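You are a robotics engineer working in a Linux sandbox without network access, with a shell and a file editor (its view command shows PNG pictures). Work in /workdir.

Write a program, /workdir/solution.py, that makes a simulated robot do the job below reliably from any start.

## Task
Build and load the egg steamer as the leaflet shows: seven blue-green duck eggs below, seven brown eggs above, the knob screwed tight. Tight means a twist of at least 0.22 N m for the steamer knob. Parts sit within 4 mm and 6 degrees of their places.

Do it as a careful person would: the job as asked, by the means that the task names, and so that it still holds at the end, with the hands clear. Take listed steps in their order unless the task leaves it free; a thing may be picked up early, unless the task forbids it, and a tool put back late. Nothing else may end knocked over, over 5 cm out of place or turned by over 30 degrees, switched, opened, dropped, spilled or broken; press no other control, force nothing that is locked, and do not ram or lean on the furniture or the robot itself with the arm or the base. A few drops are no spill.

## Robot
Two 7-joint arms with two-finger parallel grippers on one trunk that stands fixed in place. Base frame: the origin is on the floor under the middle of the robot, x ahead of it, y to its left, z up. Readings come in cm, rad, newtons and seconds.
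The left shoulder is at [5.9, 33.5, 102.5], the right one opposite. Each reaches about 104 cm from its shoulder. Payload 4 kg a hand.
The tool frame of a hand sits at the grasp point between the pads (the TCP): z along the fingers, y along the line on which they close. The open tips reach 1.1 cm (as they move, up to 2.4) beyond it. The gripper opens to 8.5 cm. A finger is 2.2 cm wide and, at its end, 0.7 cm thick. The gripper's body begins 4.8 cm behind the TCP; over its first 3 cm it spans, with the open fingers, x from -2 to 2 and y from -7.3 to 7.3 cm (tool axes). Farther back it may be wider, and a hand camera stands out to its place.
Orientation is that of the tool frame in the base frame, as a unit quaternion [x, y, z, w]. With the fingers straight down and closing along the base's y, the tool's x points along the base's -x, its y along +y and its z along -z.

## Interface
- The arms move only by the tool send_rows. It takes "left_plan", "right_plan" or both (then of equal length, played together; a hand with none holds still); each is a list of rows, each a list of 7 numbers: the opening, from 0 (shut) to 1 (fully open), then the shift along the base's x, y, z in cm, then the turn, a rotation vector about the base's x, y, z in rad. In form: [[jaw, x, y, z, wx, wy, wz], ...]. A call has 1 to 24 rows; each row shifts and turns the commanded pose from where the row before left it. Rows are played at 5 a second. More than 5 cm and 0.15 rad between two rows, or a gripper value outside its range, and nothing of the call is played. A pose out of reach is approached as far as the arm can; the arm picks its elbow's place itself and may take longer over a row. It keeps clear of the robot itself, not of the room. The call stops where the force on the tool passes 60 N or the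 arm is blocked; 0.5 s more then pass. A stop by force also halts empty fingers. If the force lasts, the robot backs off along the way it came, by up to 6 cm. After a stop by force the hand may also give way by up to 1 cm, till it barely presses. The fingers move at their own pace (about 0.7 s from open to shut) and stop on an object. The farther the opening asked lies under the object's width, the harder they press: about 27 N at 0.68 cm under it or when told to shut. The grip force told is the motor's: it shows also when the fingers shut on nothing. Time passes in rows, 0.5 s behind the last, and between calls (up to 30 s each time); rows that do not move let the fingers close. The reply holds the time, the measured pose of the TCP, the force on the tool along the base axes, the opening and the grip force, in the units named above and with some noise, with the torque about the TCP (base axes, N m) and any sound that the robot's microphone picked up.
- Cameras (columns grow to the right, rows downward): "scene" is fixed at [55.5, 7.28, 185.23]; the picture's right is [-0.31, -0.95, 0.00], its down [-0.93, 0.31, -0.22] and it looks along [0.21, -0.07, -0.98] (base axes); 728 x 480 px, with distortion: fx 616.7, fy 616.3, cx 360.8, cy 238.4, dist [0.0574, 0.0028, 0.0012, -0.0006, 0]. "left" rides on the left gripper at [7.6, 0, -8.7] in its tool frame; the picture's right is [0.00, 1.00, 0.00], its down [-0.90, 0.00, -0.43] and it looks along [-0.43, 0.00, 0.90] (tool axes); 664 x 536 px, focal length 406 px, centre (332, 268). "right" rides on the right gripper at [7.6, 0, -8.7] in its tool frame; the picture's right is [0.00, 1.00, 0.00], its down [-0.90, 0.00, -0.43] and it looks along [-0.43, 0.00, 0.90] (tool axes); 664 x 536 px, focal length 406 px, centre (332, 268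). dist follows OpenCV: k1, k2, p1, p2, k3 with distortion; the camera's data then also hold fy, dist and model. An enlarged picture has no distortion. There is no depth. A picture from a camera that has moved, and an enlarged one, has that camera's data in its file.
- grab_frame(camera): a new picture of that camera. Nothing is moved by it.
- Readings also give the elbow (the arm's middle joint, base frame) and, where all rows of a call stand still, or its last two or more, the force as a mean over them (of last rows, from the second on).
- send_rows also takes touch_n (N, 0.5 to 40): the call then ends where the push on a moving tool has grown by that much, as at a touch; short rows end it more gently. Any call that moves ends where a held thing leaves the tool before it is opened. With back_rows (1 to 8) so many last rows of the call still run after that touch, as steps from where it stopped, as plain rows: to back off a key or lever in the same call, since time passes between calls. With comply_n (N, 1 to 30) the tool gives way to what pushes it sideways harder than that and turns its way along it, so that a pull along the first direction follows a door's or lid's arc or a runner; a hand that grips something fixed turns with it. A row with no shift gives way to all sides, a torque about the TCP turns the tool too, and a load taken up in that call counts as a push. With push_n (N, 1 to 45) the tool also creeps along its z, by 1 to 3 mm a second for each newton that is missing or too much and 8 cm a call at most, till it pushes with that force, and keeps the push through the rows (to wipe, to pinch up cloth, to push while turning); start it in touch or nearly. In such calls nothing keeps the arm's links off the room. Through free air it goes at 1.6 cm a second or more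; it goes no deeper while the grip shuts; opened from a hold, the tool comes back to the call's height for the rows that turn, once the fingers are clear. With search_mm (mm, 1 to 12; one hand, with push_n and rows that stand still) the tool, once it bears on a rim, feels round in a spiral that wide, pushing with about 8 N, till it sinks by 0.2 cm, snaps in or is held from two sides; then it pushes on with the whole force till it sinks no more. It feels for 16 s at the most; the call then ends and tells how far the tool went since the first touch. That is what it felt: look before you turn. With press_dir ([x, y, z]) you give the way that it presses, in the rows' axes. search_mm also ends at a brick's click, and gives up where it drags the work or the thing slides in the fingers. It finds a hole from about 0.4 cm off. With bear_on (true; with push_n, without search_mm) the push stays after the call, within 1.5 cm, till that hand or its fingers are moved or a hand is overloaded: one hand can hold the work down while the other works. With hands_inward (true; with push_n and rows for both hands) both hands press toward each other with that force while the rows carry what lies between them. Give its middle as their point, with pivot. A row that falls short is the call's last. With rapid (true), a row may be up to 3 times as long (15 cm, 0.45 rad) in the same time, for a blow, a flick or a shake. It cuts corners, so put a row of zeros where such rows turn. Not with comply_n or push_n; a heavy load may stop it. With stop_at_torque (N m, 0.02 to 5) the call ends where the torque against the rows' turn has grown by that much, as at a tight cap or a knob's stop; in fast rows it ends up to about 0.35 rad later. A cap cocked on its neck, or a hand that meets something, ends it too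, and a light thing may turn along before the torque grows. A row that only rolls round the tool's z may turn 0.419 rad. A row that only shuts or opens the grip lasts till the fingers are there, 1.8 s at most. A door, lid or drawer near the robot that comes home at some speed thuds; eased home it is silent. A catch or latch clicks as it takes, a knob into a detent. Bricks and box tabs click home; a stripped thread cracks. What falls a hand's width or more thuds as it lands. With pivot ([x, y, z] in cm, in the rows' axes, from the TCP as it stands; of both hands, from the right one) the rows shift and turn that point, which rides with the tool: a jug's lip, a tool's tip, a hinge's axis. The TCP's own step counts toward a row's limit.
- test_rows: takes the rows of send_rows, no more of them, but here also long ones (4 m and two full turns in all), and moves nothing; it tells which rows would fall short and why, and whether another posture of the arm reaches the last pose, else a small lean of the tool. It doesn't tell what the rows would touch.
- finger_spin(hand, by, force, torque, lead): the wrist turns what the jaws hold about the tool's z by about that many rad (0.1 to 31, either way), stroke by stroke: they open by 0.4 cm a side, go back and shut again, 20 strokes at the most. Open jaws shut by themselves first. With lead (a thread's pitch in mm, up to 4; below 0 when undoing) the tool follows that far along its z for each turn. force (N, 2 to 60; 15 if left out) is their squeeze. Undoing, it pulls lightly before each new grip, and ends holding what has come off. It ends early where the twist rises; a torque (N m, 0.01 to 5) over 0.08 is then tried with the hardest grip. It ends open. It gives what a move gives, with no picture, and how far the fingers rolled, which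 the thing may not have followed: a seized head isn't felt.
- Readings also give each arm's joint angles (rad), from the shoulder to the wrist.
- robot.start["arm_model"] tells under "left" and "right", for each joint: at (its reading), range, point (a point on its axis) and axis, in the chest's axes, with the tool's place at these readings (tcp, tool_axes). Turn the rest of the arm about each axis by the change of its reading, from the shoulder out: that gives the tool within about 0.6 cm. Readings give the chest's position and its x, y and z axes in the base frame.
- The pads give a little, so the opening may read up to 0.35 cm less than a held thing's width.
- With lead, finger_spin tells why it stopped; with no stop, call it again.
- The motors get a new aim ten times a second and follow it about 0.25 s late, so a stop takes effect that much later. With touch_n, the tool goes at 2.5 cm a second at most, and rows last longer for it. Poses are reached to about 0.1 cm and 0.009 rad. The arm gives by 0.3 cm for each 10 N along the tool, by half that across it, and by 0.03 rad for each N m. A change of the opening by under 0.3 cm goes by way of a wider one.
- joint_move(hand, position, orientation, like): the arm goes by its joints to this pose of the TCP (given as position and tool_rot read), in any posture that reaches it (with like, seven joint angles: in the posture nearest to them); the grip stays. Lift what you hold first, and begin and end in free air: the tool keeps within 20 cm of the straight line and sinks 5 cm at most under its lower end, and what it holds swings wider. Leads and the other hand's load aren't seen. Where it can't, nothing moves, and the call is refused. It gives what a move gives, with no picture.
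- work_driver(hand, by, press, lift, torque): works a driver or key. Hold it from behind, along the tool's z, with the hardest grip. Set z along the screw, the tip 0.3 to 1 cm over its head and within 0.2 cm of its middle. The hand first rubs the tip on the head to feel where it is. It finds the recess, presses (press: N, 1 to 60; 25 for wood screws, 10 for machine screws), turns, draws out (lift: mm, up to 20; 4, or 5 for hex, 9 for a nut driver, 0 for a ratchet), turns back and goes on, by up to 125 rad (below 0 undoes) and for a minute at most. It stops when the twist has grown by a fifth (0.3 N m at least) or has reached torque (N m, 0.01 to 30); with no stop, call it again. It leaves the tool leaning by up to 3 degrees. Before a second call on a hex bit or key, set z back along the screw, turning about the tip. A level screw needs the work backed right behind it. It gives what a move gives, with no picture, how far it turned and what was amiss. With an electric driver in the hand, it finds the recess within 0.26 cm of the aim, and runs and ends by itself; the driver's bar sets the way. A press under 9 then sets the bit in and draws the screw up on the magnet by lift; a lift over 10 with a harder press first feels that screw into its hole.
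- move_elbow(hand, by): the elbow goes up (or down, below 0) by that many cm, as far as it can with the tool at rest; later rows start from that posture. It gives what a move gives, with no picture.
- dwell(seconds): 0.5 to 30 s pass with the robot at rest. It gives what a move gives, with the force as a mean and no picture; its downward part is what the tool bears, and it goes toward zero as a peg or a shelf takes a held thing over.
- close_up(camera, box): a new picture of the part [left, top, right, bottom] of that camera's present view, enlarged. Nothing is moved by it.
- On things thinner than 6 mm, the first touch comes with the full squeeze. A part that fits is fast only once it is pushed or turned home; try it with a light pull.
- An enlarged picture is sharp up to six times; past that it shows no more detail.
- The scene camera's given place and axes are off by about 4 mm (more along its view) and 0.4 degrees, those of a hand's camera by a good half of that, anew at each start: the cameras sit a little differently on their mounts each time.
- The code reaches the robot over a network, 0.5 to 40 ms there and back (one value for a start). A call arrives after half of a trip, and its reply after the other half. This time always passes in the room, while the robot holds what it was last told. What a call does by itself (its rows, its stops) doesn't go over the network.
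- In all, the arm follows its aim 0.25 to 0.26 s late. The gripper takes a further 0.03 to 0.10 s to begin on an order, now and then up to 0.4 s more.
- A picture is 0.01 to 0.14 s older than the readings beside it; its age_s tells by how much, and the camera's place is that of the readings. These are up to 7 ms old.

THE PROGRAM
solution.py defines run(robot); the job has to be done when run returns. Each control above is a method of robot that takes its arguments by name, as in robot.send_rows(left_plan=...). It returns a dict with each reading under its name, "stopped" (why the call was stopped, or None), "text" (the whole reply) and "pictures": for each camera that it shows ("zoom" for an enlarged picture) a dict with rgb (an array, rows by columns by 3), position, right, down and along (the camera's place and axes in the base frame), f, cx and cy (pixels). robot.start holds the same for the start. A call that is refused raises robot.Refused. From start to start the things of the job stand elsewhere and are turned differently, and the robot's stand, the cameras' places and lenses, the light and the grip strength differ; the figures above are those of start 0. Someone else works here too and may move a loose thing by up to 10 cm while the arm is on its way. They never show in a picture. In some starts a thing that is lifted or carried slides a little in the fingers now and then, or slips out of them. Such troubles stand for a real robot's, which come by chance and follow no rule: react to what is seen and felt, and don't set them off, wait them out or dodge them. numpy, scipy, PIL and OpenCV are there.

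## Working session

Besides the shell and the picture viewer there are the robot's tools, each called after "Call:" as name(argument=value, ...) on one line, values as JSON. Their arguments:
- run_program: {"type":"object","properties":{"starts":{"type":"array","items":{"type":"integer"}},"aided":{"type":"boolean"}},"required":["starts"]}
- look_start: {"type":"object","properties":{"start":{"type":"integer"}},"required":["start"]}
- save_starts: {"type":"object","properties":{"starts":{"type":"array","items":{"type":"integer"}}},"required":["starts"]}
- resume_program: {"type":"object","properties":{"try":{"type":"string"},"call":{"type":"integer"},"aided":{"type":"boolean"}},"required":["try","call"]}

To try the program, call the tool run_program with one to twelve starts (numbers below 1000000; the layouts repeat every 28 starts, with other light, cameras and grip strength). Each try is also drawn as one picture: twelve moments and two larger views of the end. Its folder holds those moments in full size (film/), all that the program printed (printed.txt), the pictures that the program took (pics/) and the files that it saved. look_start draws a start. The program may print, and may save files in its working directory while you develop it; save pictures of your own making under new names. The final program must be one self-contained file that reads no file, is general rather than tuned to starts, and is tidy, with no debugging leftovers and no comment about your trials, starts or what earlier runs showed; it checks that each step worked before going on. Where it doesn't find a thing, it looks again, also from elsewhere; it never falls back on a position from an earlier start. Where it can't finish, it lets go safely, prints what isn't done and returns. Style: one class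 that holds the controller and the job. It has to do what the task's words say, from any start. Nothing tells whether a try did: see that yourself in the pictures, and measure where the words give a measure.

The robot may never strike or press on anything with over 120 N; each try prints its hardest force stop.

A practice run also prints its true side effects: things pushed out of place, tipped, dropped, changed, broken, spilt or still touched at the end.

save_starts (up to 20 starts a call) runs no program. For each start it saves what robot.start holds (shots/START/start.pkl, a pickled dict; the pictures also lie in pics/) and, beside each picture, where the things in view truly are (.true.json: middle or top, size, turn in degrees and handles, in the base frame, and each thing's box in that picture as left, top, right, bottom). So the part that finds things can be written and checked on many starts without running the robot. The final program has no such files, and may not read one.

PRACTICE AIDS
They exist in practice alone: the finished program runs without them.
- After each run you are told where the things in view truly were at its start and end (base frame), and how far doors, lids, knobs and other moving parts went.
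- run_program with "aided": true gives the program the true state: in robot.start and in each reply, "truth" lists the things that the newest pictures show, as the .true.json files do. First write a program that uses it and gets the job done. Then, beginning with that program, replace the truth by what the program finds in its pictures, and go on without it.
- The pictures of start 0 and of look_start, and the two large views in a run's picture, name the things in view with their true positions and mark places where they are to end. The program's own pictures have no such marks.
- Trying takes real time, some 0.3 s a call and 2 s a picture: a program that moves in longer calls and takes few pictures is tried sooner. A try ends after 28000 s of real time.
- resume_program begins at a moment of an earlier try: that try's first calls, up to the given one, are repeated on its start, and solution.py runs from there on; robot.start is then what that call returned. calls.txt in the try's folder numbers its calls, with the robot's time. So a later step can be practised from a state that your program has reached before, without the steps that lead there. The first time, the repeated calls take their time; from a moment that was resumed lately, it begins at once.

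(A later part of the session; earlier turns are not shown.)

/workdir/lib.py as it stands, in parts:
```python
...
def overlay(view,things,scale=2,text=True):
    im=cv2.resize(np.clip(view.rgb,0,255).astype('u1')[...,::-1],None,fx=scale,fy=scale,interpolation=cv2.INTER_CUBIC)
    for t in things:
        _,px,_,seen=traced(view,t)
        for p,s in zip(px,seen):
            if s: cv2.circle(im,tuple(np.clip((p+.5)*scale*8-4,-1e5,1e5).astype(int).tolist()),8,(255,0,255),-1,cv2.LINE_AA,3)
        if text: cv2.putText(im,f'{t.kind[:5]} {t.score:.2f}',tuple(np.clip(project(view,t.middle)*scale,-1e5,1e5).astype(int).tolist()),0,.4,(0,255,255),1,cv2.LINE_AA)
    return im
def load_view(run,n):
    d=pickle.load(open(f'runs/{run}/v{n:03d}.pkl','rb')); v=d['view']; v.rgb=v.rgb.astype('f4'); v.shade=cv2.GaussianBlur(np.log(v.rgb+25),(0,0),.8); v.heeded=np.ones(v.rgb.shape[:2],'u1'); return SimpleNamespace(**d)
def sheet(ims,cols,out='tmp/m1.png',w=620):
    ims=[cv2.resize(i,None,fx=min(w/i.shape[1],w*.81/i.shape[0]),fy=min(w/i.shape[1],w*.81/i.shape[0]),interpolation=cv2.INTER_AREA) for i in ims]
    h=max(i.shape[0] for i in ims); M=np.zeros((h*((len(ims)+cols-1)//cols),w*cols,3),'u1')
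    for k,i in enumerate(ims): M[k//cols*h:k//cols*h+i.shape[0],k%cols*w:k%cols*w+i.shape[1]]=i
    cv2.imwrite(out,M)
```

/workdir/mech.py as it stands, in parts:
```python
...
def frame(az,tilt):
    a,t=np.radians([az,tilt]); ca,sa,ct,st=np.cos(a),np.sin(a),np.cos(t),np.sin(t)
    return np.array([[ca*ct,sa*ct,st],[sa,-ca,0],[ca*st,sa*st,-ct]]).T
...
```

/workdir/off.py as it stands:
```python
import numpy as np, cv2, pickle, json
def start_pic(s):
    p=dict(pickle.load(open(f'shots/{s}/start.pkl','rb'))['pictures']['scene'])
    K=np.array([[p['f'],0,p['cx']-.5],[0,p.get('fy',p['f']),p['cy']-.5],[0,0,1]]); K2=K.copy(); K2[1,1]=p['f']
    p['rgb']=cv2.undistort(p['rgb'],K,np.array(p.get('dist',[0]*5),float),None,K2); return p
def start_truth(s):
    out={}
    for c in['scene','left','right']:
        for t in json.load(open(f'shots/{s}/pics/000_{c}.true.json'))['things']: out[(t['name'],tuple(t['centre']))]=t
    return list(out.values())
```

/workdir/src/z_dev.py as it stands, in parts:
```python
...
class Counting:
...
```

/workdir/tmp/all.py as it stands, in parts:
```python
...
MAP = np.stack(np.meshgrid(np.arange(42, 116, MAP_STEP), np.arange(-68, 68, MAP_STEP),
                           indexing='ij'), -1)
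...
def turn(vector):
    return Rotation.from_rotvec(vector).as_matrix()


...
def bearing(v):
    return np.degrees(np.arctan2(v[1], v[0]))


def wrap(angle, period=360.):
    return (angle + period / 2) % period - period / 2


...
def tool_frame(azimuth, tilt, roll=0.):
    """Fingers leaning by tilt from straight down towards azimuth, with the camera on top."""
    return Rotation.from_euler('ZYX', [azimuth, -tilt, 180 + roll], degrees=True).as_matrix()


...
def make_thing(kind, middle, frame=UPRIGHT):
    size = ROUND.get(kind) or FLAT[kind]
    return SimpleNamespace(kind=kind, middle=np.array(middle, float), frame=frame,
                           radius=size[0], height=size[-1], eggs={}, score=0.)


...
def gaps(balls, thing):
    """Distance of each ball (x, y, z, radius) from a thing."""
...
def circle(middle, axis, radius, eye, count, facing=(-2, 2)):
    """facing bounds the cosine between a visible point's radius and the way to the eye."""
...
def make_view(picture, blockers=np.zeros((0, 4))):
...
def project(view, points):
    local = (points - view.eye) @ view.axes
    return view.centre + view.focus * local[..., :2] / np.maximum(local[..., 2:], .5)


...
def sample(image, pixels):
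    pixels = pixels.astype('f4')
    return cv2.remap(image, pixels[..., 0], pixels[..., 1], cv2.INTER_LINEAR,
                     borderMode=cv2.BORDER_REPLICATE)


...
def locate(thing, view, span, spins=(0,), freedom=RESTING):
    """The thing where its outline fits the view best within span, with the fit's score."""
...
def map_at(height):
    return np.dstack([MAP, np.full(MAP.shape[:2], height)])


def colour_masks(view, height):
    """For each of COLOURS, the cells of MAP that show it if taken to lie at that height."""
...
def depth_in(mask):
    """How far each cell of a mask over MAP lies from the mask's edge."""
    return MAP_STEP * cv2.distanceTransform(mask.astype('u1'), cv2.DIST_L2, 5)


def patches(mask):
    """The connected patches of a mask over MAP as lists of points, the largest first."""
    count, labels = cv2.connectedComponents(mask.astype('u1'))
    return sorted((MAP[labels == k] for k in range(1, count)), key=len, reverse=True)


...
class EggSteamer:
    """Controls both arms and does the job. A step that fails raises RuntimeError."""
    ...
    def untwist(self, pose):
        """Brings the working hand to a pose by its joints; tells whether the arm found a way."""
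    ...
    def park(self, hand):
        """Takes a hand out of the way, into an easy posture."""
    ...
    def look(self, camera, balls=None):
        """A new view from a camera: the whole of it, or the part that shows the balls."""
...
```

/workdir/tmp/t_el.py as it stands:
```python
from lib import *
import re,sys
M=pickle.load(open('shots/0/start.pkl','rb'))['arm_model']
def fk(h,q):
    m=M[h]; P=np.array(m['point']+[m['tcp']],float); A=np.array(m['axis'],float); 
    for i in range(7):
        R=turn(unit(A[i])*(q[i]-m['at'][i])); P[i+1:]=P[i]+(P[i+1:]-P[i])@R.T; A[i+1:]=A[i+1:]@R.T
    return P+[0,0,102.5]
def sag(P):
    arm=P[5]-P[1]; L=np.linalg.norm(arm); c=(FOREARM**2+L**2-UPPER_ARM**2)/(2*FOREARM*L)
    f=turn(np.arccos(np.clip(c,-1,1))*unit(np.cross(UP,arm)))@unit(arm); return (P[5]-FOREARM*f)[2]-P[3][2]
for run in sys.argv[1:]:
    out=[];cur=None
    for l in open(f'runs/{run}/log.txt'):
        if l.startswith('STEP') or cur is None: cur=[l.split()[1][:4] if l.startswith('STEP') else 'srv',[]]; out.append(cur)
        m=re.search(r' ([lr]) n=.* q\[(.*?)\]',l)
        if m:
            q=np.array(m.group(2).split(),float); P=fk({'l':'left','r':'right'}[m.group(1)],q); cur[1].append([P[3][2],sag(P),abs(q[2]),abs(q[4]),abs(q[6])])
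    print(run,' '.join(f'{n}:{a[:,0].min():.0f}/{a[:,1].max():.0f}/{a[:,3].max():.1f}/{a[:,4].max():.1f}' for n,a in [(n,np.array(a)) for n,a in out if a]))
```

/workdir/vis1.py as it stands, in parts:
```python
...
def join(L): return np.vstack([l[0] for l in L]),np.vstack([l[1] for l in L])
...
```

View /workdir/runs/018_start67/film.png

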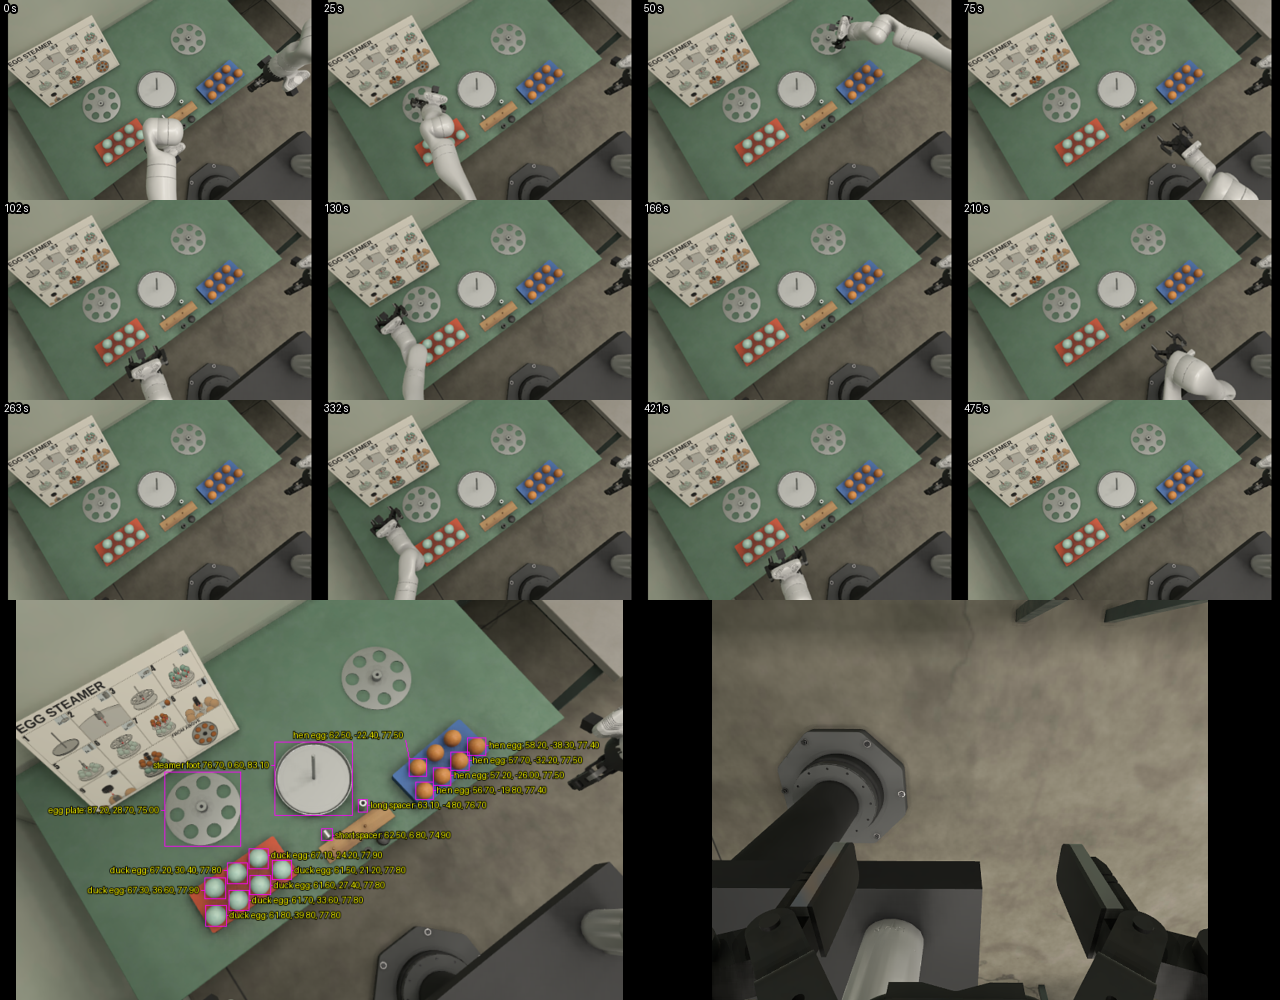

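```bash
cd /workdir && cat > tmp/t_x.py <<'E'
from lib import *
import sys; sys.argv=sys.argv[:1]
exec(open('tmp/t_el.py').read().split('for run in')[0])
print(fk('left',[-1.1,1.4,-1.1,2.,3.1,.6,-1.8]))
ims=[]
for run,n in (('018_start67',12),('018_start67',17),('016_start11',12)):
    d=load_view(run,n)
    b=[t for t in d.loose if t.kind=='board'][0]
    p=locate(make_thing('short spacer',(62.5,6.8,74.94),turn([0,np.pi/2,0])),d.view,.5,range(0,180,5))
    print(p.middle,p.score,bearing(p.frame[:,2]),gaps(np.r_[p.middle[:2],b.middle[2],0],b))
    ims.append(overlay(d.view,[p,b],1,False))
    for span in (2.4,4.5):
        q=locate(make_thing('short spacer',(62.5,6.75,74.94),turn([0,np.pi/2,0])),d.view,span,range(0,180,10)); print(span,q.middle,q.score)
sheet(ims,3)
E
./py tmp/t_x.py
```

```text
[[  6.    33.    89.66]
 [  5.53  33.24 102.5 ]
 [ 14.36  52.01 106.08]
 [ 23.97  70.27 110.22]
 [ 36.03  56.07 100.83]
 [ 42.03  48.98  95.76]
 [ 56.85  46.07  88.51]
 [ 69.41  43.6   82.37]]
[62.45  6.72 74.94] 0.49377929083541244 -179.17768040207554 1.4494288734392238
2.4 [62.83  6.45 74.94] 0.12143854331231221
4.5 [62.8   6.41 74.94] 0.10824772158114121
[62.46  6.69 74.94] 0.48487004890766905 179.76837103387197 1.4600158274058717
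2.4 [62.88  6.41 74.94] 0.10442450896286468
4.5 [62.83  6.46 74.94] 0.12700655121068402
[62.39  6.76 74.94] 0.6532357432251876 1.073025915564663 1.4538771007745552
2.4 [62.39  6.76 74.94] 0.6549767093781695
4.5 [62.39  6.76 74.94] 0.6549793243551388
```

View /workdir/tmp/m1.png

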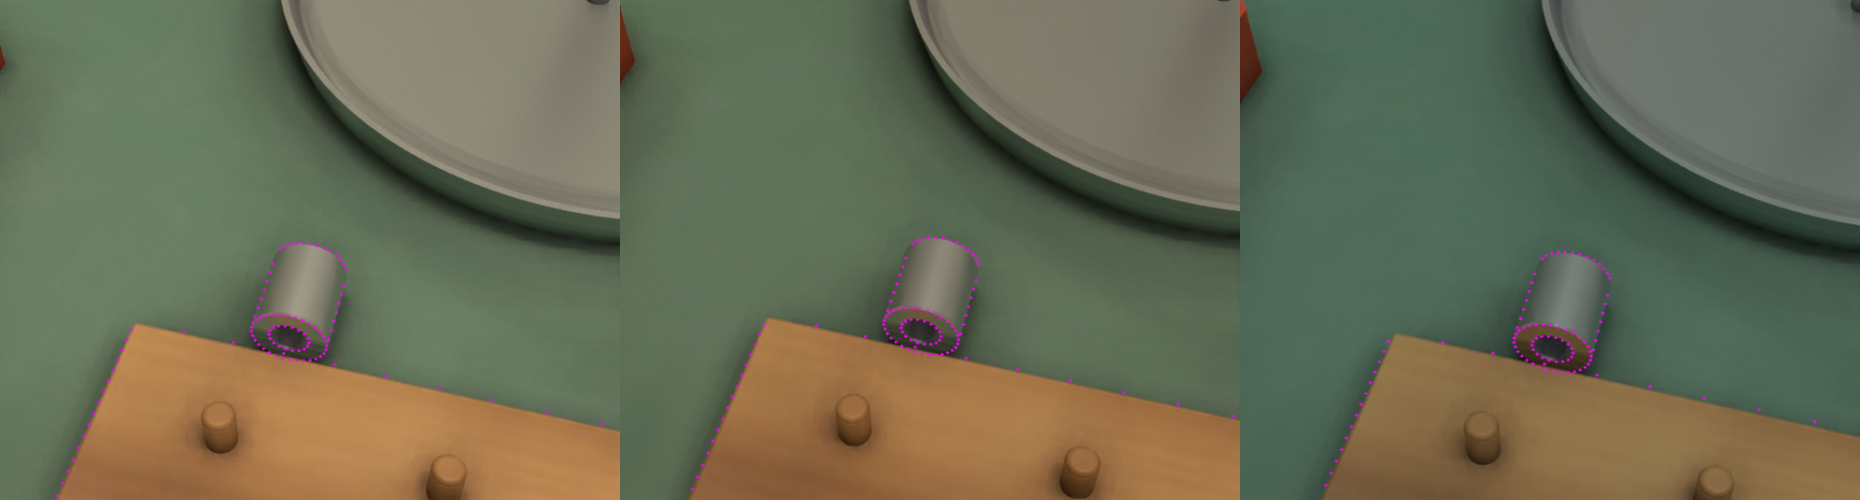

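```bash
cd /workdir && cat > tmp/t_x.py <<'E'
from lib import *
import sys,re; sys.argv=sys.argv[:1]
exec(open('tmp/t_el.py').read().split('for run in')[0])
for s in (56,57,58,59,61,62,63,67):
    prev={}; step='srv'
    for l in open(f'runs/018_start{s}/log.txt'):
        if l.startswith('STEP'): step=' '.join(l.split()[1:3])
        m=re.search(r't=(\S+) (\S+) ([lr]) n=\d+ \[(.*?)\] \[(.*?)\].* q\[(.*?)\]',l)
        if m:
            h=m.group(3); q=np.array(m.group(6).split(),float); P=fk({'l':'left','r':'right'}[h],q); cur=(np.array(m.group(4).split(),float).round(),np.array(m.group(5).split(),float),q,P[3].round())
            if h in prev and abs(P[3][1])>52 and abs(P[3][1])>abs(prev[h][3][1])+6: print(s,step,h,*prev[h],'->',*cur)
            prev[h]=cur
E
./py tmp/t_x.py | sed 's/  */ /g; s/\. / /g; s/\.\]/]/g'
```

```text
56 duck egg l [80 5 85] [-21 52 -0] [ 0.3 0.9 -0.1 1.5 -0.2 -0.2 0.2] [ 38 24 129] -> [61 41 84] [-56 35 -0] [-1 1.1 -1.1 1.6 0.5 0.7 1 ] [ 25 65 122]
56 duck egg l [75 0 86] [-2 36 4] [ 0.8 1 0.4 1.2 0.2 0.6 -0.7] [ 31 8 125] -> [59 35 84] [-37 35 -0] [-0.9 0.8 -0.9 1.9 0.6 0.2 0.4] [ 24 57 132]
56 duck egg l [75 0 87] [-2 33 4] [ 0.7 1 0.2 1.1 0.3 0.7 -0.8] [ 33 11 125] -> [66 38 84] [-47 35 -0] [-0.9 1.1 -1 1.6 0.5 0.6 0.8] [ 29 63 122]
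56 duck egg l [75 0 87] [-0 32 1] [ 0.6 0.9 0.1 1.1 0.3 0.7 -0.8] [ 34 15 129] -> [66 32 84] [-52 35 -0] [-0.8 1.1 -1 1.6 0.5 0.6 0.8] [ 31 60 122]
56 plate 10 l [50 8 84] [17 65 -0] [ 1.4 0.9 0.4 2.1 -1.5 -0.8 0.1] [ 12 0 128] -> [38 43 98] [-0 -0 -0] [ 1.7 -0.6 1.5 2 -2.5 -1.3 2.7] [ 10 56 138]
56 hen egg r [80 1 92] [25 52 0] [ 0.4 0.8 0 1.4 -0.8 0 0.8] [ 34 -22 132] -> [ 59 -42 84] [43 35 -0] [-0.9 0.8 -0.7 1.8 -0.3 0.4 1.4] [ 24 -57 132]
56 hen egg r [75 5 94] [-0 33 -3] [ 0.7 1 0 0.8 0.4 1 -0.8] [ 33 -11 125] -> [ 65 -39 84] [45 35 -0] [-1 1.1 -1.1 1.6 0.6 0.6 0.7] [ 25 -65 122]
56 hen egg r [75 5 95] [-2 32 0] [ 0.6 1 -0.1 0.8 0.5 1 -0.9] [ 36 -13 125] -> [ 65 -33 84] [51 35 -0] [-0.9 1.1 -1.1 1.6 0.7 0.6 0.6] [ 28 -63 122]
57 srv r [44 6 85] [-1 65 -0] [ 1 1 -0.5 2 1.8 1.4 -2.8] [ 26 -4 125] -> [ 65 -22 85] [35 65 -0] [-0.9 1.4 -1.2 2.1 3 0.6 -1.6] [ 31 -66 110]
57 plate 1 r [70 0 83] [28 52 -1] [-0 1.1 -0.9 1.7 2.4 0.7 -1.9] [ 43 -34 122] -> [ 38 -43 98] [ 0 -0 0] [-1.3 0.6 -1.5 1.9 0.6 1.2 -0.4] [ 11 -56 138]
57 duck egg l [70 5 85] [-24 55 1] [ 0.2 0.9 -0.4 1.9 -0.3 -0.6 0.5] [ 38 27 129] -> [56 42 84] [-54 35 -0] [-1.1 1 -1.1 1.8 0.4 0.6 1.1] [ 21 65 126]
57 duck egg l [65 1 86] [-10 36 4] [ 1 0.8 0.5 1.6 -0 0.3 -0.5] [ 23 8 132] -> [55 35 84] [-38 35 0] [-1 0.8 -0.9 2.1 0.7 0.1 0.4] [ 21 59 132]
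57 duck egg l [66 1 87] [-9 33 4] [ 0.8 0.8 0.3 1.5 0.3 0.4 -0.7] [ 28 12 132] -> [61 39 84] [-46 35 -0] [-1 1 -1 1.8 0.6 0.5 0.7] [ 24 63 126]
57 duck egg l [66 1 87] [-8 32 1] [ 0.7 0.8 0.2 1.5 0.3 0.4 -0.7] [ 30 14 132] -> [61 32 84] [-52 35 0] [-0.9 1 -1 1.8 0.6 0.5 0.7] [ 27 61 126]
57 long spacer l [67 9 86] [-34 34 -0] [-0 0.8 -0.5 1.7 0.6 0.2 -0.3] [ 36 34 132] -> [52 14 83] [-64 52 0] [-0.6 0.9 -0.7 2.2 1.2 -0.3 0 ] [ 33 52 129]
57 hen egg r [71 0 92] [27 53 0] [ 0.4 0.7 -0.1 1.7 -0.2 -0.2 0.2] [ 31 -23 135] -> [ 53 -34 84] [51 35 -0] [-1.1 0.9 -1.1 2 0.6 0.4 0.7] [ 20 -62 129]
57 hen egg r [66 4 94] [ 7 32 -2] [ 0.8 0.7 0.3 1.3 0.2 0.7 -0.7] [ 25 -14 135] -> [ 59 -31 84] [54 35 0] [-0.9 1 -1 1.8 0.6 0.4 0.7] [ 27 -61 126]
57 hen egg r [66 4 94] [ 6 32 -0] [ 0.8 0.7 0.1 1.3 0.3 0.7 -0.8] [ 25 -14 135] -> [ 59 -25 84] [48 35 -0] [-0.7 0.9 -0.9 1.9 0.7 0.2 0.4] [ 30 -55 129]
58 plate 1 l [38 43 98] [ 0 0 -0] [-0.1 0.1 0.3 1.9 -0 1.1 0.3] [ 10 34 144] -> [80 36 81] [-37 52 0] [-0.7 1.2 -0.8 1.4 -0.5 0.3 1.6] [ 35 59 118]
58 plate 1 r [ 49 -14 84] [-23 65 0] [ 0.7 1 -0.4 2.2 -1.4 -1.5 0.1] [ 33 -11 125] -> [ 38 -43 98] [ 0 -0 -0] [-1.2 1 -1.9 1.9 -2.2 -1.6 2.3] [ 17 -66 126]
58 duck egg l [77 7 85] [-19 51 5] [ 0.6 0.9 0.4 1.6 0.3 -0.2 -0.6] [ 34 15 128] -> [61 44 84] [-53 35 -0] [-1.2 1.4 -1.5 1.6 1 0.9 0.6] [ 20 72 110]
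58 duck egg l [72 3 86] [-5 36 4] [ 0.4 0.9 -0.3 1.4 1.1 0.6 -1.3] [ 36 21 129] -> [59 37 84] [-35 35 0] [-1 1 -1.1 1.9 1.2 0.4 -0.1] [ 24 63 126]
58 hen egg r [77 3 92] [26 52 -1] [ 0.5 0.8 0.1 1.4 -0.1 -0 0.1] [ 33 -19 132] -> [ 66 -36 84] [61 35 -0] [-0.9 1.1 -1.1 1.4 0.4 0.8 1.1] [ 28 -63 122]
59 srv r [ 70 -32 92] [-47 24 26] [ 0.1 0.6 0.1 1.7 -0.4 0.3 -0.3] [ 30 -31 137] -> [ 65 -34 89] [24 58 -1] [-0.8 0.8 -0.7 2.1 0.5 -0.4 0.4] [ 26 -55 132]
59 duck egg l [72 -0 87] [-7 33 1] [ 0.9 1 0.7 1.3 -0.6 0.6 -0.1] [ 29 6 125] -> [61 38 84] [-47 35 -0] [-0.7 0.8 -0.4 1.8 -0.6 0.5 1.7] [ 29 53 132]
59 plate 10 r [ 38 -43 98] [-0 0 0] [-0.3 0.1 -0 1.9 -0 1.1 0.3] [ 10 -35 144] -> [ 72 -32 81] [28 52 0] [-0.7 1.1 -0.8 1.8 0 -0.2 1 ] [ 34 -58 122]
59 hen egg r [77 -1 93] [24 52 -1] [ 0.4 0.8 -0.1 1.5 -0.9 -0.1 0.9] [ 34 -22 132] -> [ 53 -39 84] [45 35 0] [-1 0.8 -0.8 2 -0.2 0.3 1.4] [ 22 -59 132]
59 hen egg r [72 4 94] [ 4 32 -1] [ 0.7 0.9 0.1 1 0.3 0.8 -0.7] [ 32 -12 129] -> [ 59 -36 84] [49 35 -0] [-1 1 -1 1.8 0.6 0.4 0.7] [ 24 -63 126]
61 duck egg l [70 3 86] [ 6 35 0] [ 1.1 1 1 1.4 -0.8 0.6 -0.2] [ 23 2 125] -> [58 48 84] [-60 35 0] [-1 0.9 -0.6 1.5 -0.2 0.8 1.7] [ 23 61 129]
61 duck egg l [70 3 86] [-1 33 4] [ 1 0.9 0.8 1.4 -0.4 0.5 -0.3] [ 25 5 128] -> [55 40 84] [-19 35 -0] [-0.8 0.7 -0.6 2.2 0.1 -0.1 0.6] [ 24 53 135]
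61 long spacer l [70 12 87] [-30 34 -1] [-0.1 0.8 -0.5 1.6 0.7 0.3 -0.3] [ 36 37 132] -> [58 15 84] [-60 52 0] [-0.7 1 -0.9 2 1.2 -0.1 0.1] [ 32 56 126]
61 hen egg r [75 3 93] [28 52 -0] [ 0.5 0.8 -0 1.5 -0 -0 0 ] [ 33 -19 132] -> [ 57 -33 84] [39 35 0] [-0.9 0.8 -0.9 2 0.5 0.2 0.5] [ 24 -57 132]
61 hen egg r [70 8 94] [ 3 33 -3] [ 0.7 0.9 -0.1 1 0.6 0.9 -1 ] [ 32 -12 129] -> [ 63 -31 84] [41 35 -0] [-0.8 1 -1 1.8 0.9 0.3 0.2] [ 30 -59 126]
61 hen egg r [70 8 94] [ 2 32 -1] [ 0.6 0.9 -0.2 1 0.6 0.9 -1 ] [ 33 -15 129] -> [ 64 -25 84] [47 35 0] [-0.7 1 -1 1.8 0.9 0.4 0.2] [ 32 -56 126]
62 srv r [ 38 -43 98] [-0 0 -0] [-0.4 0.1 -0.1 1.9 0 1.1 0.3] [ 10 -35 144] -> [54 -2 85] [57 65 0] [-0.5 1.3 -1.1 2.2 0 -0.6 1.3] [ 41 -53 114]
62 short spacer r [ 38 -43 98] [-0 -0 -0] [-0.2 0.1 0.1 1.9 -0 1.1 0.3] [ 10 -34 144] -> [54 -2 85] [57 65 0] [-0.5 1.4 -1.2 2.2 -0.1 -0.6 1.5] [ 42 -54 110]
62 plate 1 r [ 38 -43 98] [ 0 0 -0] [-0.2 0.1 0.1 1.9 -0 1.1 0.3] [ 10 -34 144] -> [54 -2 85] [56 65 0] [-0.6 1.5 -1.2 2.2 -0.2 -0.6 1.6] [ 40 -57 106]
62 plate 1 r [59 -2 85] [32 65 -0] [-0.3 1.6 -1.3 2.2 -0.3 -1.3 1.4] [ 46 -46 102] -> [ 38 -43 98] [-0 -0 0] [-1.2 1 -1.9 1.9 -2.2 -1.6 2.3] [ 17 -66 126]
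62 duck egg l [74 7 85] [-21 54 0] [ 0.2 0.9 -0.3 1.7 -0.3 -0.4 0.5] [ 38 27 129] -> [58 43 84] [-53 35 -0] [-1.1 1 -1 1.7 0.4 0.6 1.1] [ 21 65 126]
62 duck egg l [70 2 86] [-7 36 4] [ 0.8 0.8 0.4 1.5 0.1 0.4 -0.6] [ 28 12 132] -> [57 36 84] [-36 35 0] [-0.9 0.8 -0.9 2 0.7 0.2 0.4] [ 24 57 132]
62 duck egg l [70 2 87] [-1 33 2] [ 0.7 0.8 0.2 1.4 0.3 0.5 -0.8] [ 30 14 132] -> [63 40 84] [-45 35 -0] [-1 1.1 -1 1.7 0.6 0.5 0.7] [ 25 65 122]
62 duck egg l [70 3 87] [-5 32 0] [ 0.6 0.8 0.2 1.4 0.3 0.4 -0.7] [ 31 16 132] -> [64 34 84] [-51 35 0] [-0.9 1 -1 1.7 0.5 0.5 0.8] [ 27 61 126]
62 hen egg r [75 2 93] [28 52 -0] [ 0.5 0.8 -0 1.5 -0.1 -0 0.1] [ 33 -19 132] -> [ 60 -38 84] [47 35 -0] [-1 1 -1 1.8 0.5 0.4 0.8] [ 24 -63 126]
62 hen egg r [69 7 94] [ 2 33 -2] [ 0.7 0.9 0 1 0.5 0.9 -0.9] [ 32 -12 129] -> [ 66 -35 84] [50 35 -0] [-0.9 1.1 -1.1 1.6 0.7 0.6 0.6] [ 28 -63 122]
62 hen egg r [70 7 94] [ 2 32 -1] [ 0.7 0.9 -0.1 1 0.6 0.9 -1 ] [ 32 -12 129] -> [ 66 -28 84] [43 35 -0] [-0.7 1 -1 1.7 0.8 0.4 0.3] [ 32 -56 126]
63 duck egg l [70 -1 86] [-28 50 -1] [ 0.4 0.8 -0.1 1.7 -0.2 -0.3 0.3] [ 34 22 132] -> [55 35 84] [-49 35 0] [-1 0.9 -1 2 0.5 0.3 0.8] [ 23 61 129]
63 duck egg l [65 -5 87] [-13 32 2] [ 0.8 0.8 0.2 1.4 0.2 0.4 -0.7] [ 27 12 132] -> [60 32 84] [-53 35 -0] [-0.9 1 -1 1.8 0.6 0.5 0.7] [ 27 61 126]
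63 duck egg l [65 -5 87] [-8 32 1] [ 0.9 0.8 0.3 1.4 0.3 0.5 -0.8] [ 25 10 132] -> [60 26 84] [-47 35 -0] [-0.7 0.9 -0.9 1.9 0.6 0.2 0.4] [ 30 55 129]
63 hen egg r [70 -6 92] [23 53 0] [ 0.4 0.6 -0 1.8 0 -0.3 0 ] [ 28 -24 137] -> [ 61 -47 84] [50 35 0] [-1.2 1.2 -1.3 1.5 0.8 0.8 0.8] [ 19 -70 118]
67 srv l [44 -4 85] [ 2 65 0] [ 1.1 0.9 -0.4 2 1.8 1.4 -2.8] [ 21 4 129] -> [58 3 85] [-54 65 0] [-0.5 1.4 -1.2 2.1 3 0.6 -1.6] [ 42 54 110]
67 srv l [43 0 85] [ 5 65 -0] [ 0.8 1.1 -0.8 2.1 1.8 1.8 -2.9] [ 33 7 122] -> [ 52 24 104] [-11 40 -0] [-1.1 0.6 -1.8 2.1 1.2 0.8 -1.1] [ 15 54 138]
67 srv l [ 52 24 104] [-11 40 -0] [-1.1 0.6 -1.8 2.1 1.2 0.8 -1.1] [ 15 54 138] -> [90 47 85] [ 9 65 0] [-0.7 1.4 -1.1 1.3 2.7 0.7 -1.7] [ 37 60 110]
67 srv l [89 41 85] [ 5 65 0] [-0.4 1.2 -0.6 1.4 2.8 0.6 -2.3] [ 42 49 118] -> [69 41 85] [-16 65 2] [-1.1 1.4 -1.1 2 3.1 0.6 -1.8] [ 24 70 110]
67 srv l [44 -5 85] [ 1 65 0] [ 1 1 -0.4 2 1.8 1.4 -2.8] [ 26 4 125] -> [58 3 85] [-55 65 1] [-0.5 1.4 -1.2 2.1 3 0.6 -1.7] [ 42 54 110]
67 srv l [43 0 85] [ 5 65 0] [ 0.8 1.1 -0.8 2.1 1.8 1.8 -2.9] [ 33 7 122] -> [ 52 24 104] [-12 40 -0] [-1.1 0.6 -1.8 2.1 1.3 0.8 -1.1] [ 15 54 138]
67 srv l [89 40 85] [ 4 65 -0] [-0.4 1.2 -0.6 1.4 2.8 0.6 -2.4] [ 42 49 118] -> [68 40 84] [-17 65 1] [-1.1 1.4 -1.2 2 3 0.5 -1.7] [ 24 70 110]
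67 srv l [44 -5 85] [ 1 65 0] [ 1 1 -0.4 2 1.8 1.4 -2.8] [ 26 4 125] -> [58 3 85] [-54 65 -0] [-0.5 1.4 -1.2 2.1 3 0.6 -1.6] [ 42 54 110]
67 srv l [43 0 85] [ 6 65 -0] [ 0.8 1.1 -0.8 2.1 1.8 1.8 -2.9] [ 33 7 122] -> [ 52 24 104] [-11 40 -0] [-1 0.6 -1.8 2.1 1.3 0.9 -1.2] [ 17 53 138]
67 srv l [ 52 24 104] [-11 40 -0] [-1 0.6 -1.8 2.1 1.3 0.9 -1.2] [ 17 53 138] -> [90 47 85] [ 9 65 -0] [-0.7 1.4 -1.2 1.3 2.6 0.7 -1.6] [ 37 60 110]
67 srv l [89 40 85] [ 4 65 1] [-0.4 1.2 -0.6 1.4 2.8 0.6 -2.3] [ 42 49 118] -> [68 40 85] [-16 65 1] [-1.1 1.4 -1.2 2 3 0.6 -1.7] [ 24 70 110]
67 srv l [44 -4 85] [ 2 65 -0] [ 1 1 -0.4 2 1.8 1.4 -2.9] [ 26 4 125] -> [58 3 85] [-54 65 -0] [-0.5 1.4 -1.2 2.1 3 0.6 -1.6] [ 42 54 110]
67 srv l [43 0 85] [ 5 65 0] [ 0.8 1.1 -0.8 2.1 1.8 1.8 -2.9] [ 33 7 122] -> [ 52 24 104] [-12 40 -0] [-1.1 0.6 -1.8 2.1 1.3 0.8 -1.1] [ 15 54 138]
67 srv l [ 52 24 104] [-12 40 -0] [-1.1 0.6 -1.8 2.1 1.3 0.8 -1.1] [ 15 54 138] -> [90 45 85] [ 7 65 -0] [-0.7 1.4 -1.2 1.4 2.7 0.7 -1.6] [ 37 60 110]
67 srv l [89 41 85] [ 5 65 0] [-0.4 1.2 -0.6 1.4 2.8 0.6 -2.4] [ 42 49 118] -> [68 42 85] [-17 65 1] [-1.1 1.4 -1.1 2 3.1 0.5 -1.7] [ 24 70 110]
```

```bash
cd /workdir && cat > tmp/x.py <<'E'
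def run(robot):
    job=EggSteamer(Counting(robot))
    for h,s in SIDES.items():
        job.park(h)
    for h,s in SIDES.items():
        job.hand=h
        print(job.untwist((np.array([50,30.*s,112]),tool_frame(110*s,95))))
        job.look(h)
        job.untwist((PARKED[h],tool_frame(0,0)))
E
./mk tmp/x.py
```

```text
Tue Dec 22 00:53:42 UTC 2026
```

Call:
run_program(starts=[67,58,63,56], aided=true)

```text
start 67: the program ran to its end; ended at 41 s after 12 calls; force stops 0; side effects: none; picture: runs/021_start67/film.png
truly, at the start (base frame, cm): steamer foot middle [76.7, 0.6, 83.1], turned -177.0 degrees; short spacer middle [62.5, 6.8, 74.9], turned -89.0 degrees; duck egg middle [61.8, 39.8, 77.8], turned 8.0 degrees; duck egg middle [61.7, 33.6, 77.8], turned -10.0 degrees; duck egg middle [61.6, 27.4, 77.8], turned 8.0 degrees; duck egg middle [61.5, 21.2, 77.8], turned 23.0 degrees; duck egg middle [67.3, 36.6, 77.9], turned 6.0 degrees; duck egg middle [67.2, 30.4, 77.8], turned 179.0 degrees; duck egg middle [67.1, 24.2, 77.9], turned -7.0 degrees; egg plate middle [87.2, 28.7, 75.0], turned 6.0 degrees; long spacer middle [63.1, -4.8, 76.7], turned 17.0 degrees; hen egg middle [56.7, -19.8, 77.4], turned 94.0 degrees; hen egg middle [57.2, -26.0, 77.5], turned -38.0 degrees; hen egg middle [57.7, -32.2, 77.5], turned 48.0 degrees; hen egg middle [58.2, -38.3, 77.4], turned -142.0 degrees; hen egg middle [62.5, -22.4, 77.5], turned 24.0 degrees
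truly, at the end (base frame, cm): steamer foot middle [76.7, 0.6, 83.1], turned -177.0 degrees; short spacer middle [62.5, 6.8, 74.9], turned -89.0 degrees; duck egg middle [61.8, 39.8, 77.8], turned 8.0 degrees; duck egg middle [61.7, 33.6, 77.8], turned -10.0 degrees; duck egg middle [61.6, 27.4, 77.8], turned 8.0 degrees; duck egg middle [61.5, 21.2, 77.8], turned 23.0 degrees; duck egg middle [67.3, 36.6, 77.9], turned 6.0 degrees; duck egg middle [67.2, 30.4, 77.8], turned 179.0 degrees; duck egg middle [67.1, 24.2, 77.9], turned -7.0 degrees; egg plate middle [87.2, 28.7, 75.0], turned 6.0 degrees; long spacer middle [63.1, -4.8, 76.7], turned 17.0 degrees; hen egg middle [56.7, -19.8, 77.4], turned 94.0 degrees; hen egg middle [57.2, -26.0, 77.5], turned -38.0 degrees; hen egg middle [57.7, -32.2, 77.5], turned 48.0 degrees; hen egg middle [58.2, -38.3, 77.4], turned -142.0 degrees; hen egg middle [62.5, -22.4, 77.5], turned 24.0 degrees
True
True

start 58: the program ran to its end; ended at 44 s after 14 calls; force stops 0; side effects: none; picture: runs/021_start58/film.png
truly, at the start (base frame, cm): steamer foot middle [82.8, 5.4, 83.1], turned -84.0 degrees; short spacer middle [57.5, 29.0, 75.1], turned -120.0 degrees; duck egg middle [63.1, 40.8, 77.8], turned 9.0 degrees; duck egg middle [63.1, 34.6, 77.8], turned -9.0 degrees; duck egg middle [63.1, 28.4, 77.8], turned 9.0 degrees; duck egg middle [63.1, 22.2, 77.8], turned 24.0 degrees; duck egg middle [68.7, 37.7, 77.9], turned 6.0 degrees; duck egg middle [68.7, 31.5, 77.8], turned 180.0 degrees; duck egg middle [68.7, 25.3, 77.9], turned -6.0 degrees; egg plate middle [84.7, 32.2, 75.0], turned -98.0 degrees; long spacer middle [68.0, 13.5, 76.7], turned -178.0 degrees; hen egg middle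 [64.5, -14.4, 77.4], turned 101.0 degrees; hen egg middle [65.8, -20.5, 77.5], turned -31.0 degrees; hen egg middle [67.0, -26.6, 77.5], turned 55.0 degrees; hen egg middle [68.3, -32.6, 77.4], turned -135.0 degrees; hen egg middle [70.6, -16.3, 77.5], turned 31.0 degrees
truly, at the end (base frame, cm): steamer foot middle [82.8, 5.4, 83.1], turned -84.0 degrees; short spacer middle [57.5, 29.0, 75.1], turned -120.0 degrees; duck egg middle [63.1, 40.8, 77.8], turned 9.0 degrees; duck egg middle [63.1, 34.6, 77.8], turned -9.0 degrees; duck egg middle [63.1, 28.4, 77.8], turned 9.0 degrees; duck egg middle [63.1, 22.2, 77.8], turned 24.0 degrees; duck egg middle [68.7, 37.7, 77.9], turned 6.0 degrees; duck egg middle [68.7, 31.5, 77.8], turned 180.0 degrees; duck egg middle [68.7, 25.3, 77.9], turned -6.0 degrees; egg plate middle [84.7, 32.2, 75.0], turned -98.0 degrees; long spacer middle [68.0, 13.5, 76.7], turned -178.0 degrees; hen egg middle [64.5, -14.4, 77.4], turned 101.0 degrees; hen egg middle [65.8, -20.5, 77.5], turned -31.0 degrees; hen egg middle [67.0, -26.6, 77.5], turned 55.0 degrees; hen egg middle [68.3, -32.6, 77.4], turned -135.0 degrees; hen egg middle [70.6, -16.3, 77.5], turned 31.0 degrees
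True
True

start 63: the program ran to its end; ended at 41 s after 12 calls; force stops 0; side effects: none; picture: runs/021_start63/film.png
truly, at the start (base frame, cm): steamer foot middle [75.0, -3.9, 83.1], turned -88.0 degrees; short spacer middle [60.6, 7.2, 75.1], turned 148.0 degrees; duck egg middle [57.4, 32.1, 77.8], turned 7.0 degrees; duck egg middle [57.2, 25.9, 77.8], turned -11.0 degrees; duck egg middle [57.0, 19.7, 77.8], turned 7.0 degrees; duck egg middle [56.8, 13.5, 77.8], turned 22.0 degrees; duck egg middle [62.9, 28.8, 77.9], turned 4.0 degrees; duck egg middle [62.7, 22.6, 77.8], turned 178.0 degrees; duck egg middle [62.5, 16.4, 77.9], turned -8.0 degrees; egg plate middle [82.5, 24.9, 75.0], turned 23.0 degrees; long spacer middle [59.8, 2.4, 77.5], turned -24.0 degrees; hen egg middle [64.0, -25.5, 77.4], turned 90.0 degrees; hen egg middle [64.0, -31.7, 77.5], turned -43.0 degrees; hen egg middle [64.0, -37.9, 77.5], turned 43.0 degrees; hen egg middle [64.0, -44.1, 77.4], turned -147.0 degrees; hen egg middle [69.6, -28.6, 77.5], turned 20.0 degrees
truly, at the end (base frame, cm): steamer foot middle [75.0, -3.9, 83.1], turned -88.0 degrees; short spacer middle [60.6, 7.2, 75.1], turned 148.0 degrees; duck egg middle [57.4, 32.1, 77.8], turned 7.0 degrees; duck egg middle [57.2, 25.9, 77.8], turned -11.0 degrees; duck egg middle [57.0, 19.7, 77.8], turned 7.0 degrees; duck egg middle [56.8, 13.5, 77.8], turned 22.0 degrees; duck egg middle [62.9, 28.8, 77.9], turned 4.0 degrees; duck egg middle [62.7, 22.6, 77.8], turned 178.0 degrees; duck egg middle [62.5, 16.4, 77.9], turned -8.0 degrees; egg plate middle [82.5, 24.9, 75.0], turned 23.0 degrees; long spacer middle [59.8, 2.4, 77.5], turned -24.0 degrees; hen egg middle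 [64.0, -25.5, 77.4], turned 90.0 degrees; hen egg middle [64.0, -31.7, 77.5], turned -43.0 degrees; hen egg middle [64.0, -37.9, 77.5], turned 43.0 degrees; hen egg middle [64.0, -44.1, 77.4], turned -147.0 degrees; hen egg middle [69.6, -28.6, 77.5], turned 20.0 degrees
True
True

start 56: the program ran to its end; ended at 45 s after 14 calls; force stops 0; side effects: none; picture: runs/021_start56/film.png
truly, at the start (base frame, cm): steamer foot middle [85.1, 2.9, 83.1], turned -99.0 degrees; short spacer middle [64.8, 8.6, 75.9], turned -87.0 degrees; duck egg middle [63.1, 38.2, 77.8], turned 7.0 degrees; duck egg middle [62.9, 32.0, 77.8], turned -11.0 degrees; duck egg middle [62.7, 25.8, 77.8], turned 7.0 degrees; duck egg middle [62.5, 19.6, 77.8], turned 22.0 degrees; duck egg middle [68.6, 34.9, 77.9], turned 5.0 degrees; duck egg middle [68.4, 28.7, 77.8], turned 178.0 degrees; duck egg middle [68.2, 22.5, 77.9], turned -8.0 degrees; egg plate middle [87.5, 29.3, 75.0], turned 8.0 degrees; long spacer middle [70.0, -10.2, 76.7], turned 82.0 degrees; hen egg middle [63.0, -20.5, 77.4], turned 86.0 degrees; hen egg middle [62.5, -26.7, 77.5], turned -47.0 degrees; hen egg middle [62.1, -32.9, 77.5], turned 39.0 degrees; hen egg middle [61.7, -39.1, 77.4], turned -151.0 degrees; hen egg middle [68.3, -24.0, 77.5], turned 16.0 degrees
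truly, at the end (base frame, cm): steamer foot middle [85.1, 2.9, 83.1], turned -99.0 degrees; short spacer middle [64.8, 8.6, 75.9], turned -87.0 degrees; duck egg middle [63.1, 38.2, 77.8], turned 7.0 degrees; duck egg middle [62.9, 32.0, 77.8], turned -11.0 degrees; duck egg middle [62.7, 25.8, 77.8], turned 7.0 degrees; duck egg middle [62.5, 19.6, 77.8], turned 22.0 degrees; duck egg middle [68.6, 34.9, 77.9], turned 5.0 degrees; duck egg middle [68.4, 28.7, 77.8], turned 178.0 degrees; duck egg middle [68.2, 22.5, 77.9], turned -8.0 degrees; egg plate middle [87.5, 29.3, 75.0], turned 8.0 degrees; long spacer middle [70.0, -10.2, 76.7], turned 82.0 degrees; hen egg middle [63.0, -20.5, 77.4], turned 86.0 degrees; hen egg middle [62.5, -26.7, 77.5], turned -47.0 degrees; hen egg middle [62.1, -32.9, 77.5], turned 39.0 degrees; hen egg middle [61.7, -39.1, 77.4], turned -151.0 degrees; hen egg middle [68.3, -24.0, 77.5], turned 16.0 degrees
True
True
```

```bash
cd /workdir && cat > tmp/t_x.py <<'E'
from lib import *
ims=[]
for n in (1,2):
  for s in (67,58,63,56):
    d=load_view(f'021_start{s}',n); im=overlay(d.view,[],1,False)
    sg=1 if n==1 else -1
    for y in (70,80,100):
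        for x in range(-20,61,10):
            for z,c in ((0,(0,0,255)),(110,(255,0,0))):
                if z==110 and (y!=70 or x!=20): continue
                cv2.circle(im,tuple(project(d.view,np.array([x,y*sg,z])).astype(int).tolist()),3,c,-1)
    ims.append(im)
sheet(ims,4,w=460)
E
./py tmp/t_x.py
```

```text
(no output)
```

View /workdir/tmp/m1.png

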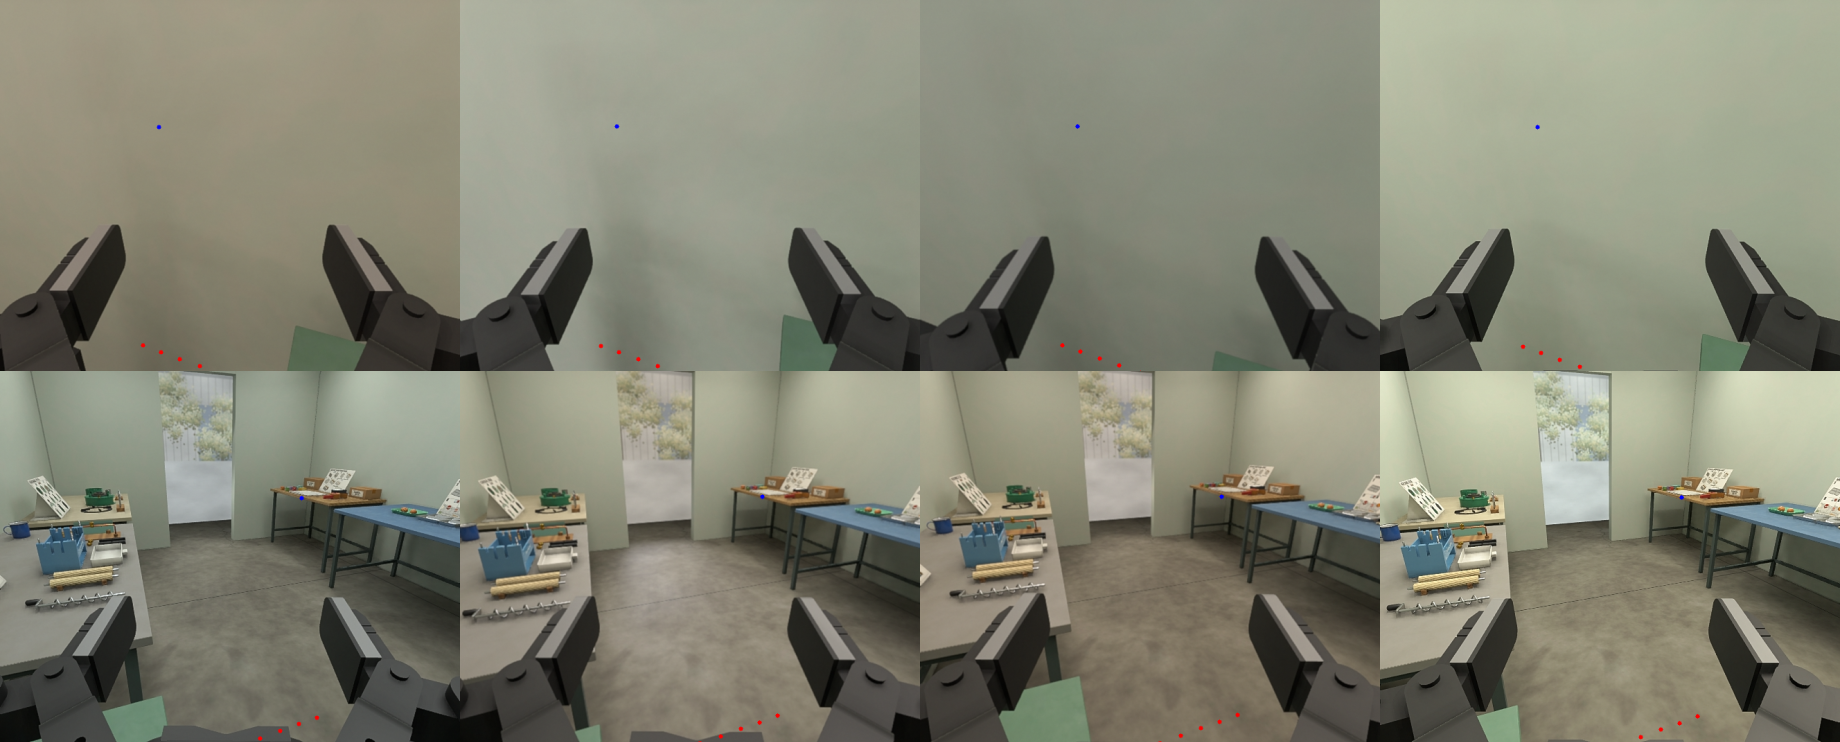

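```bash
cd /workdir && cat > tmp/t_x.py <<'E'
from lib import *
import lib
lib.MAP=MAP=np.stack(np.meshgrid(np.arange(35,130,.25),np.arange(-90,90,.25),indexing='ij'),-1)
ims=[]
for s in range(14):
    v=make_view(start_pic(s)); pts=map_at(74.)
    im=sample(v.rgb,project(v,pts))[::-1,::-1,::-1].astype('u1').copy()
    m=colour_masks(v,74.)['table']; p=patches(depth_in(m)>1)[0]
    r=cv2.minAreaRect(p.astype('f4')); c=cv2.boxPoints(r)
    tr=start_truth(s)
    print(s,'ymax %.1f ymin %.1f xmin %.1f'%(p[:,1].max()+1,p[:,1].min()-1,p[:,0].min()-1),'ang %.1f'%wrap(r[2],90),'outer egg',max(t['centre'][1] for t in tr if 'duck' in t['name']),'plate',max(t['centre'][1] for t in tr if 'plate' in t['name']))
    for y in (60,70,80): cv2.line(im,(int((90-y)*4),0),(int((90-y)*4),400),(0,0,255),1)
    ims.append(im)
sheet(ims,4,w=460)
E
./py tmp/t_x.py
```

```text
0 ymax 64.5 ymin -64.8 xmin 56.2 ang 0.0 outer egg 38.2 plate 29.3
1 ymax 69.5 ymin -59.0 xmin 51.2 ang 3.3 outer egg 38.6 plate 41.5
2 ymax 68.8 ymin -60.5 xmin 56.0 ang 0.0 outer egg 40.8 plate 32.2
3 ymax 64.8 ymin -64.2 xmin 50.5 ang 4.2 outer egg 37.1 plate 29.7
4 ymax 75.8 ymin -55.2 xmin 51.2 ang 0.3 outer egg 45.9 plate 33.7
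5 ymax 68.8 ymin -60.2 xmin 49.8 ang 0.7 outer egg 44.7 plate 36.3
6 ymax 70.5 ymin -58.8 xmin 55.2 ang 0.5 outer egg 40.1 plate 35.6
7 ymax 60.2 ymin -69.0 xmin 51.8 ang 0.0 outer egg 32.1 plate 24.9
8 ymax 54.0 ymin -74.0 xmin 50.2 ang 0.3 outer egg 25.8 plate 21.7
9 ymax 59.5 ymin -70.0 xmin 56.0 ang 0.0 outer egg 30.8 plate 24.3
10 ymax 60.0 ymin -70.0 xmin 51.2 ang 0.2 outer egg 34.8 plate 28.8
11 ymax 64.8 ymin -64.5 xmin 50.8 ang -0.2 outer egg 39.8 plate 28.7
12 ymax 29.0 ymin -59.0 xmin 51.8 ang 4.2 outer egg 40.8 plate 29.5
13 ymax 64.5 ymin -65.2 xmin 50.8 ang 0.2 outer egg 35.6 plate 26.6
```

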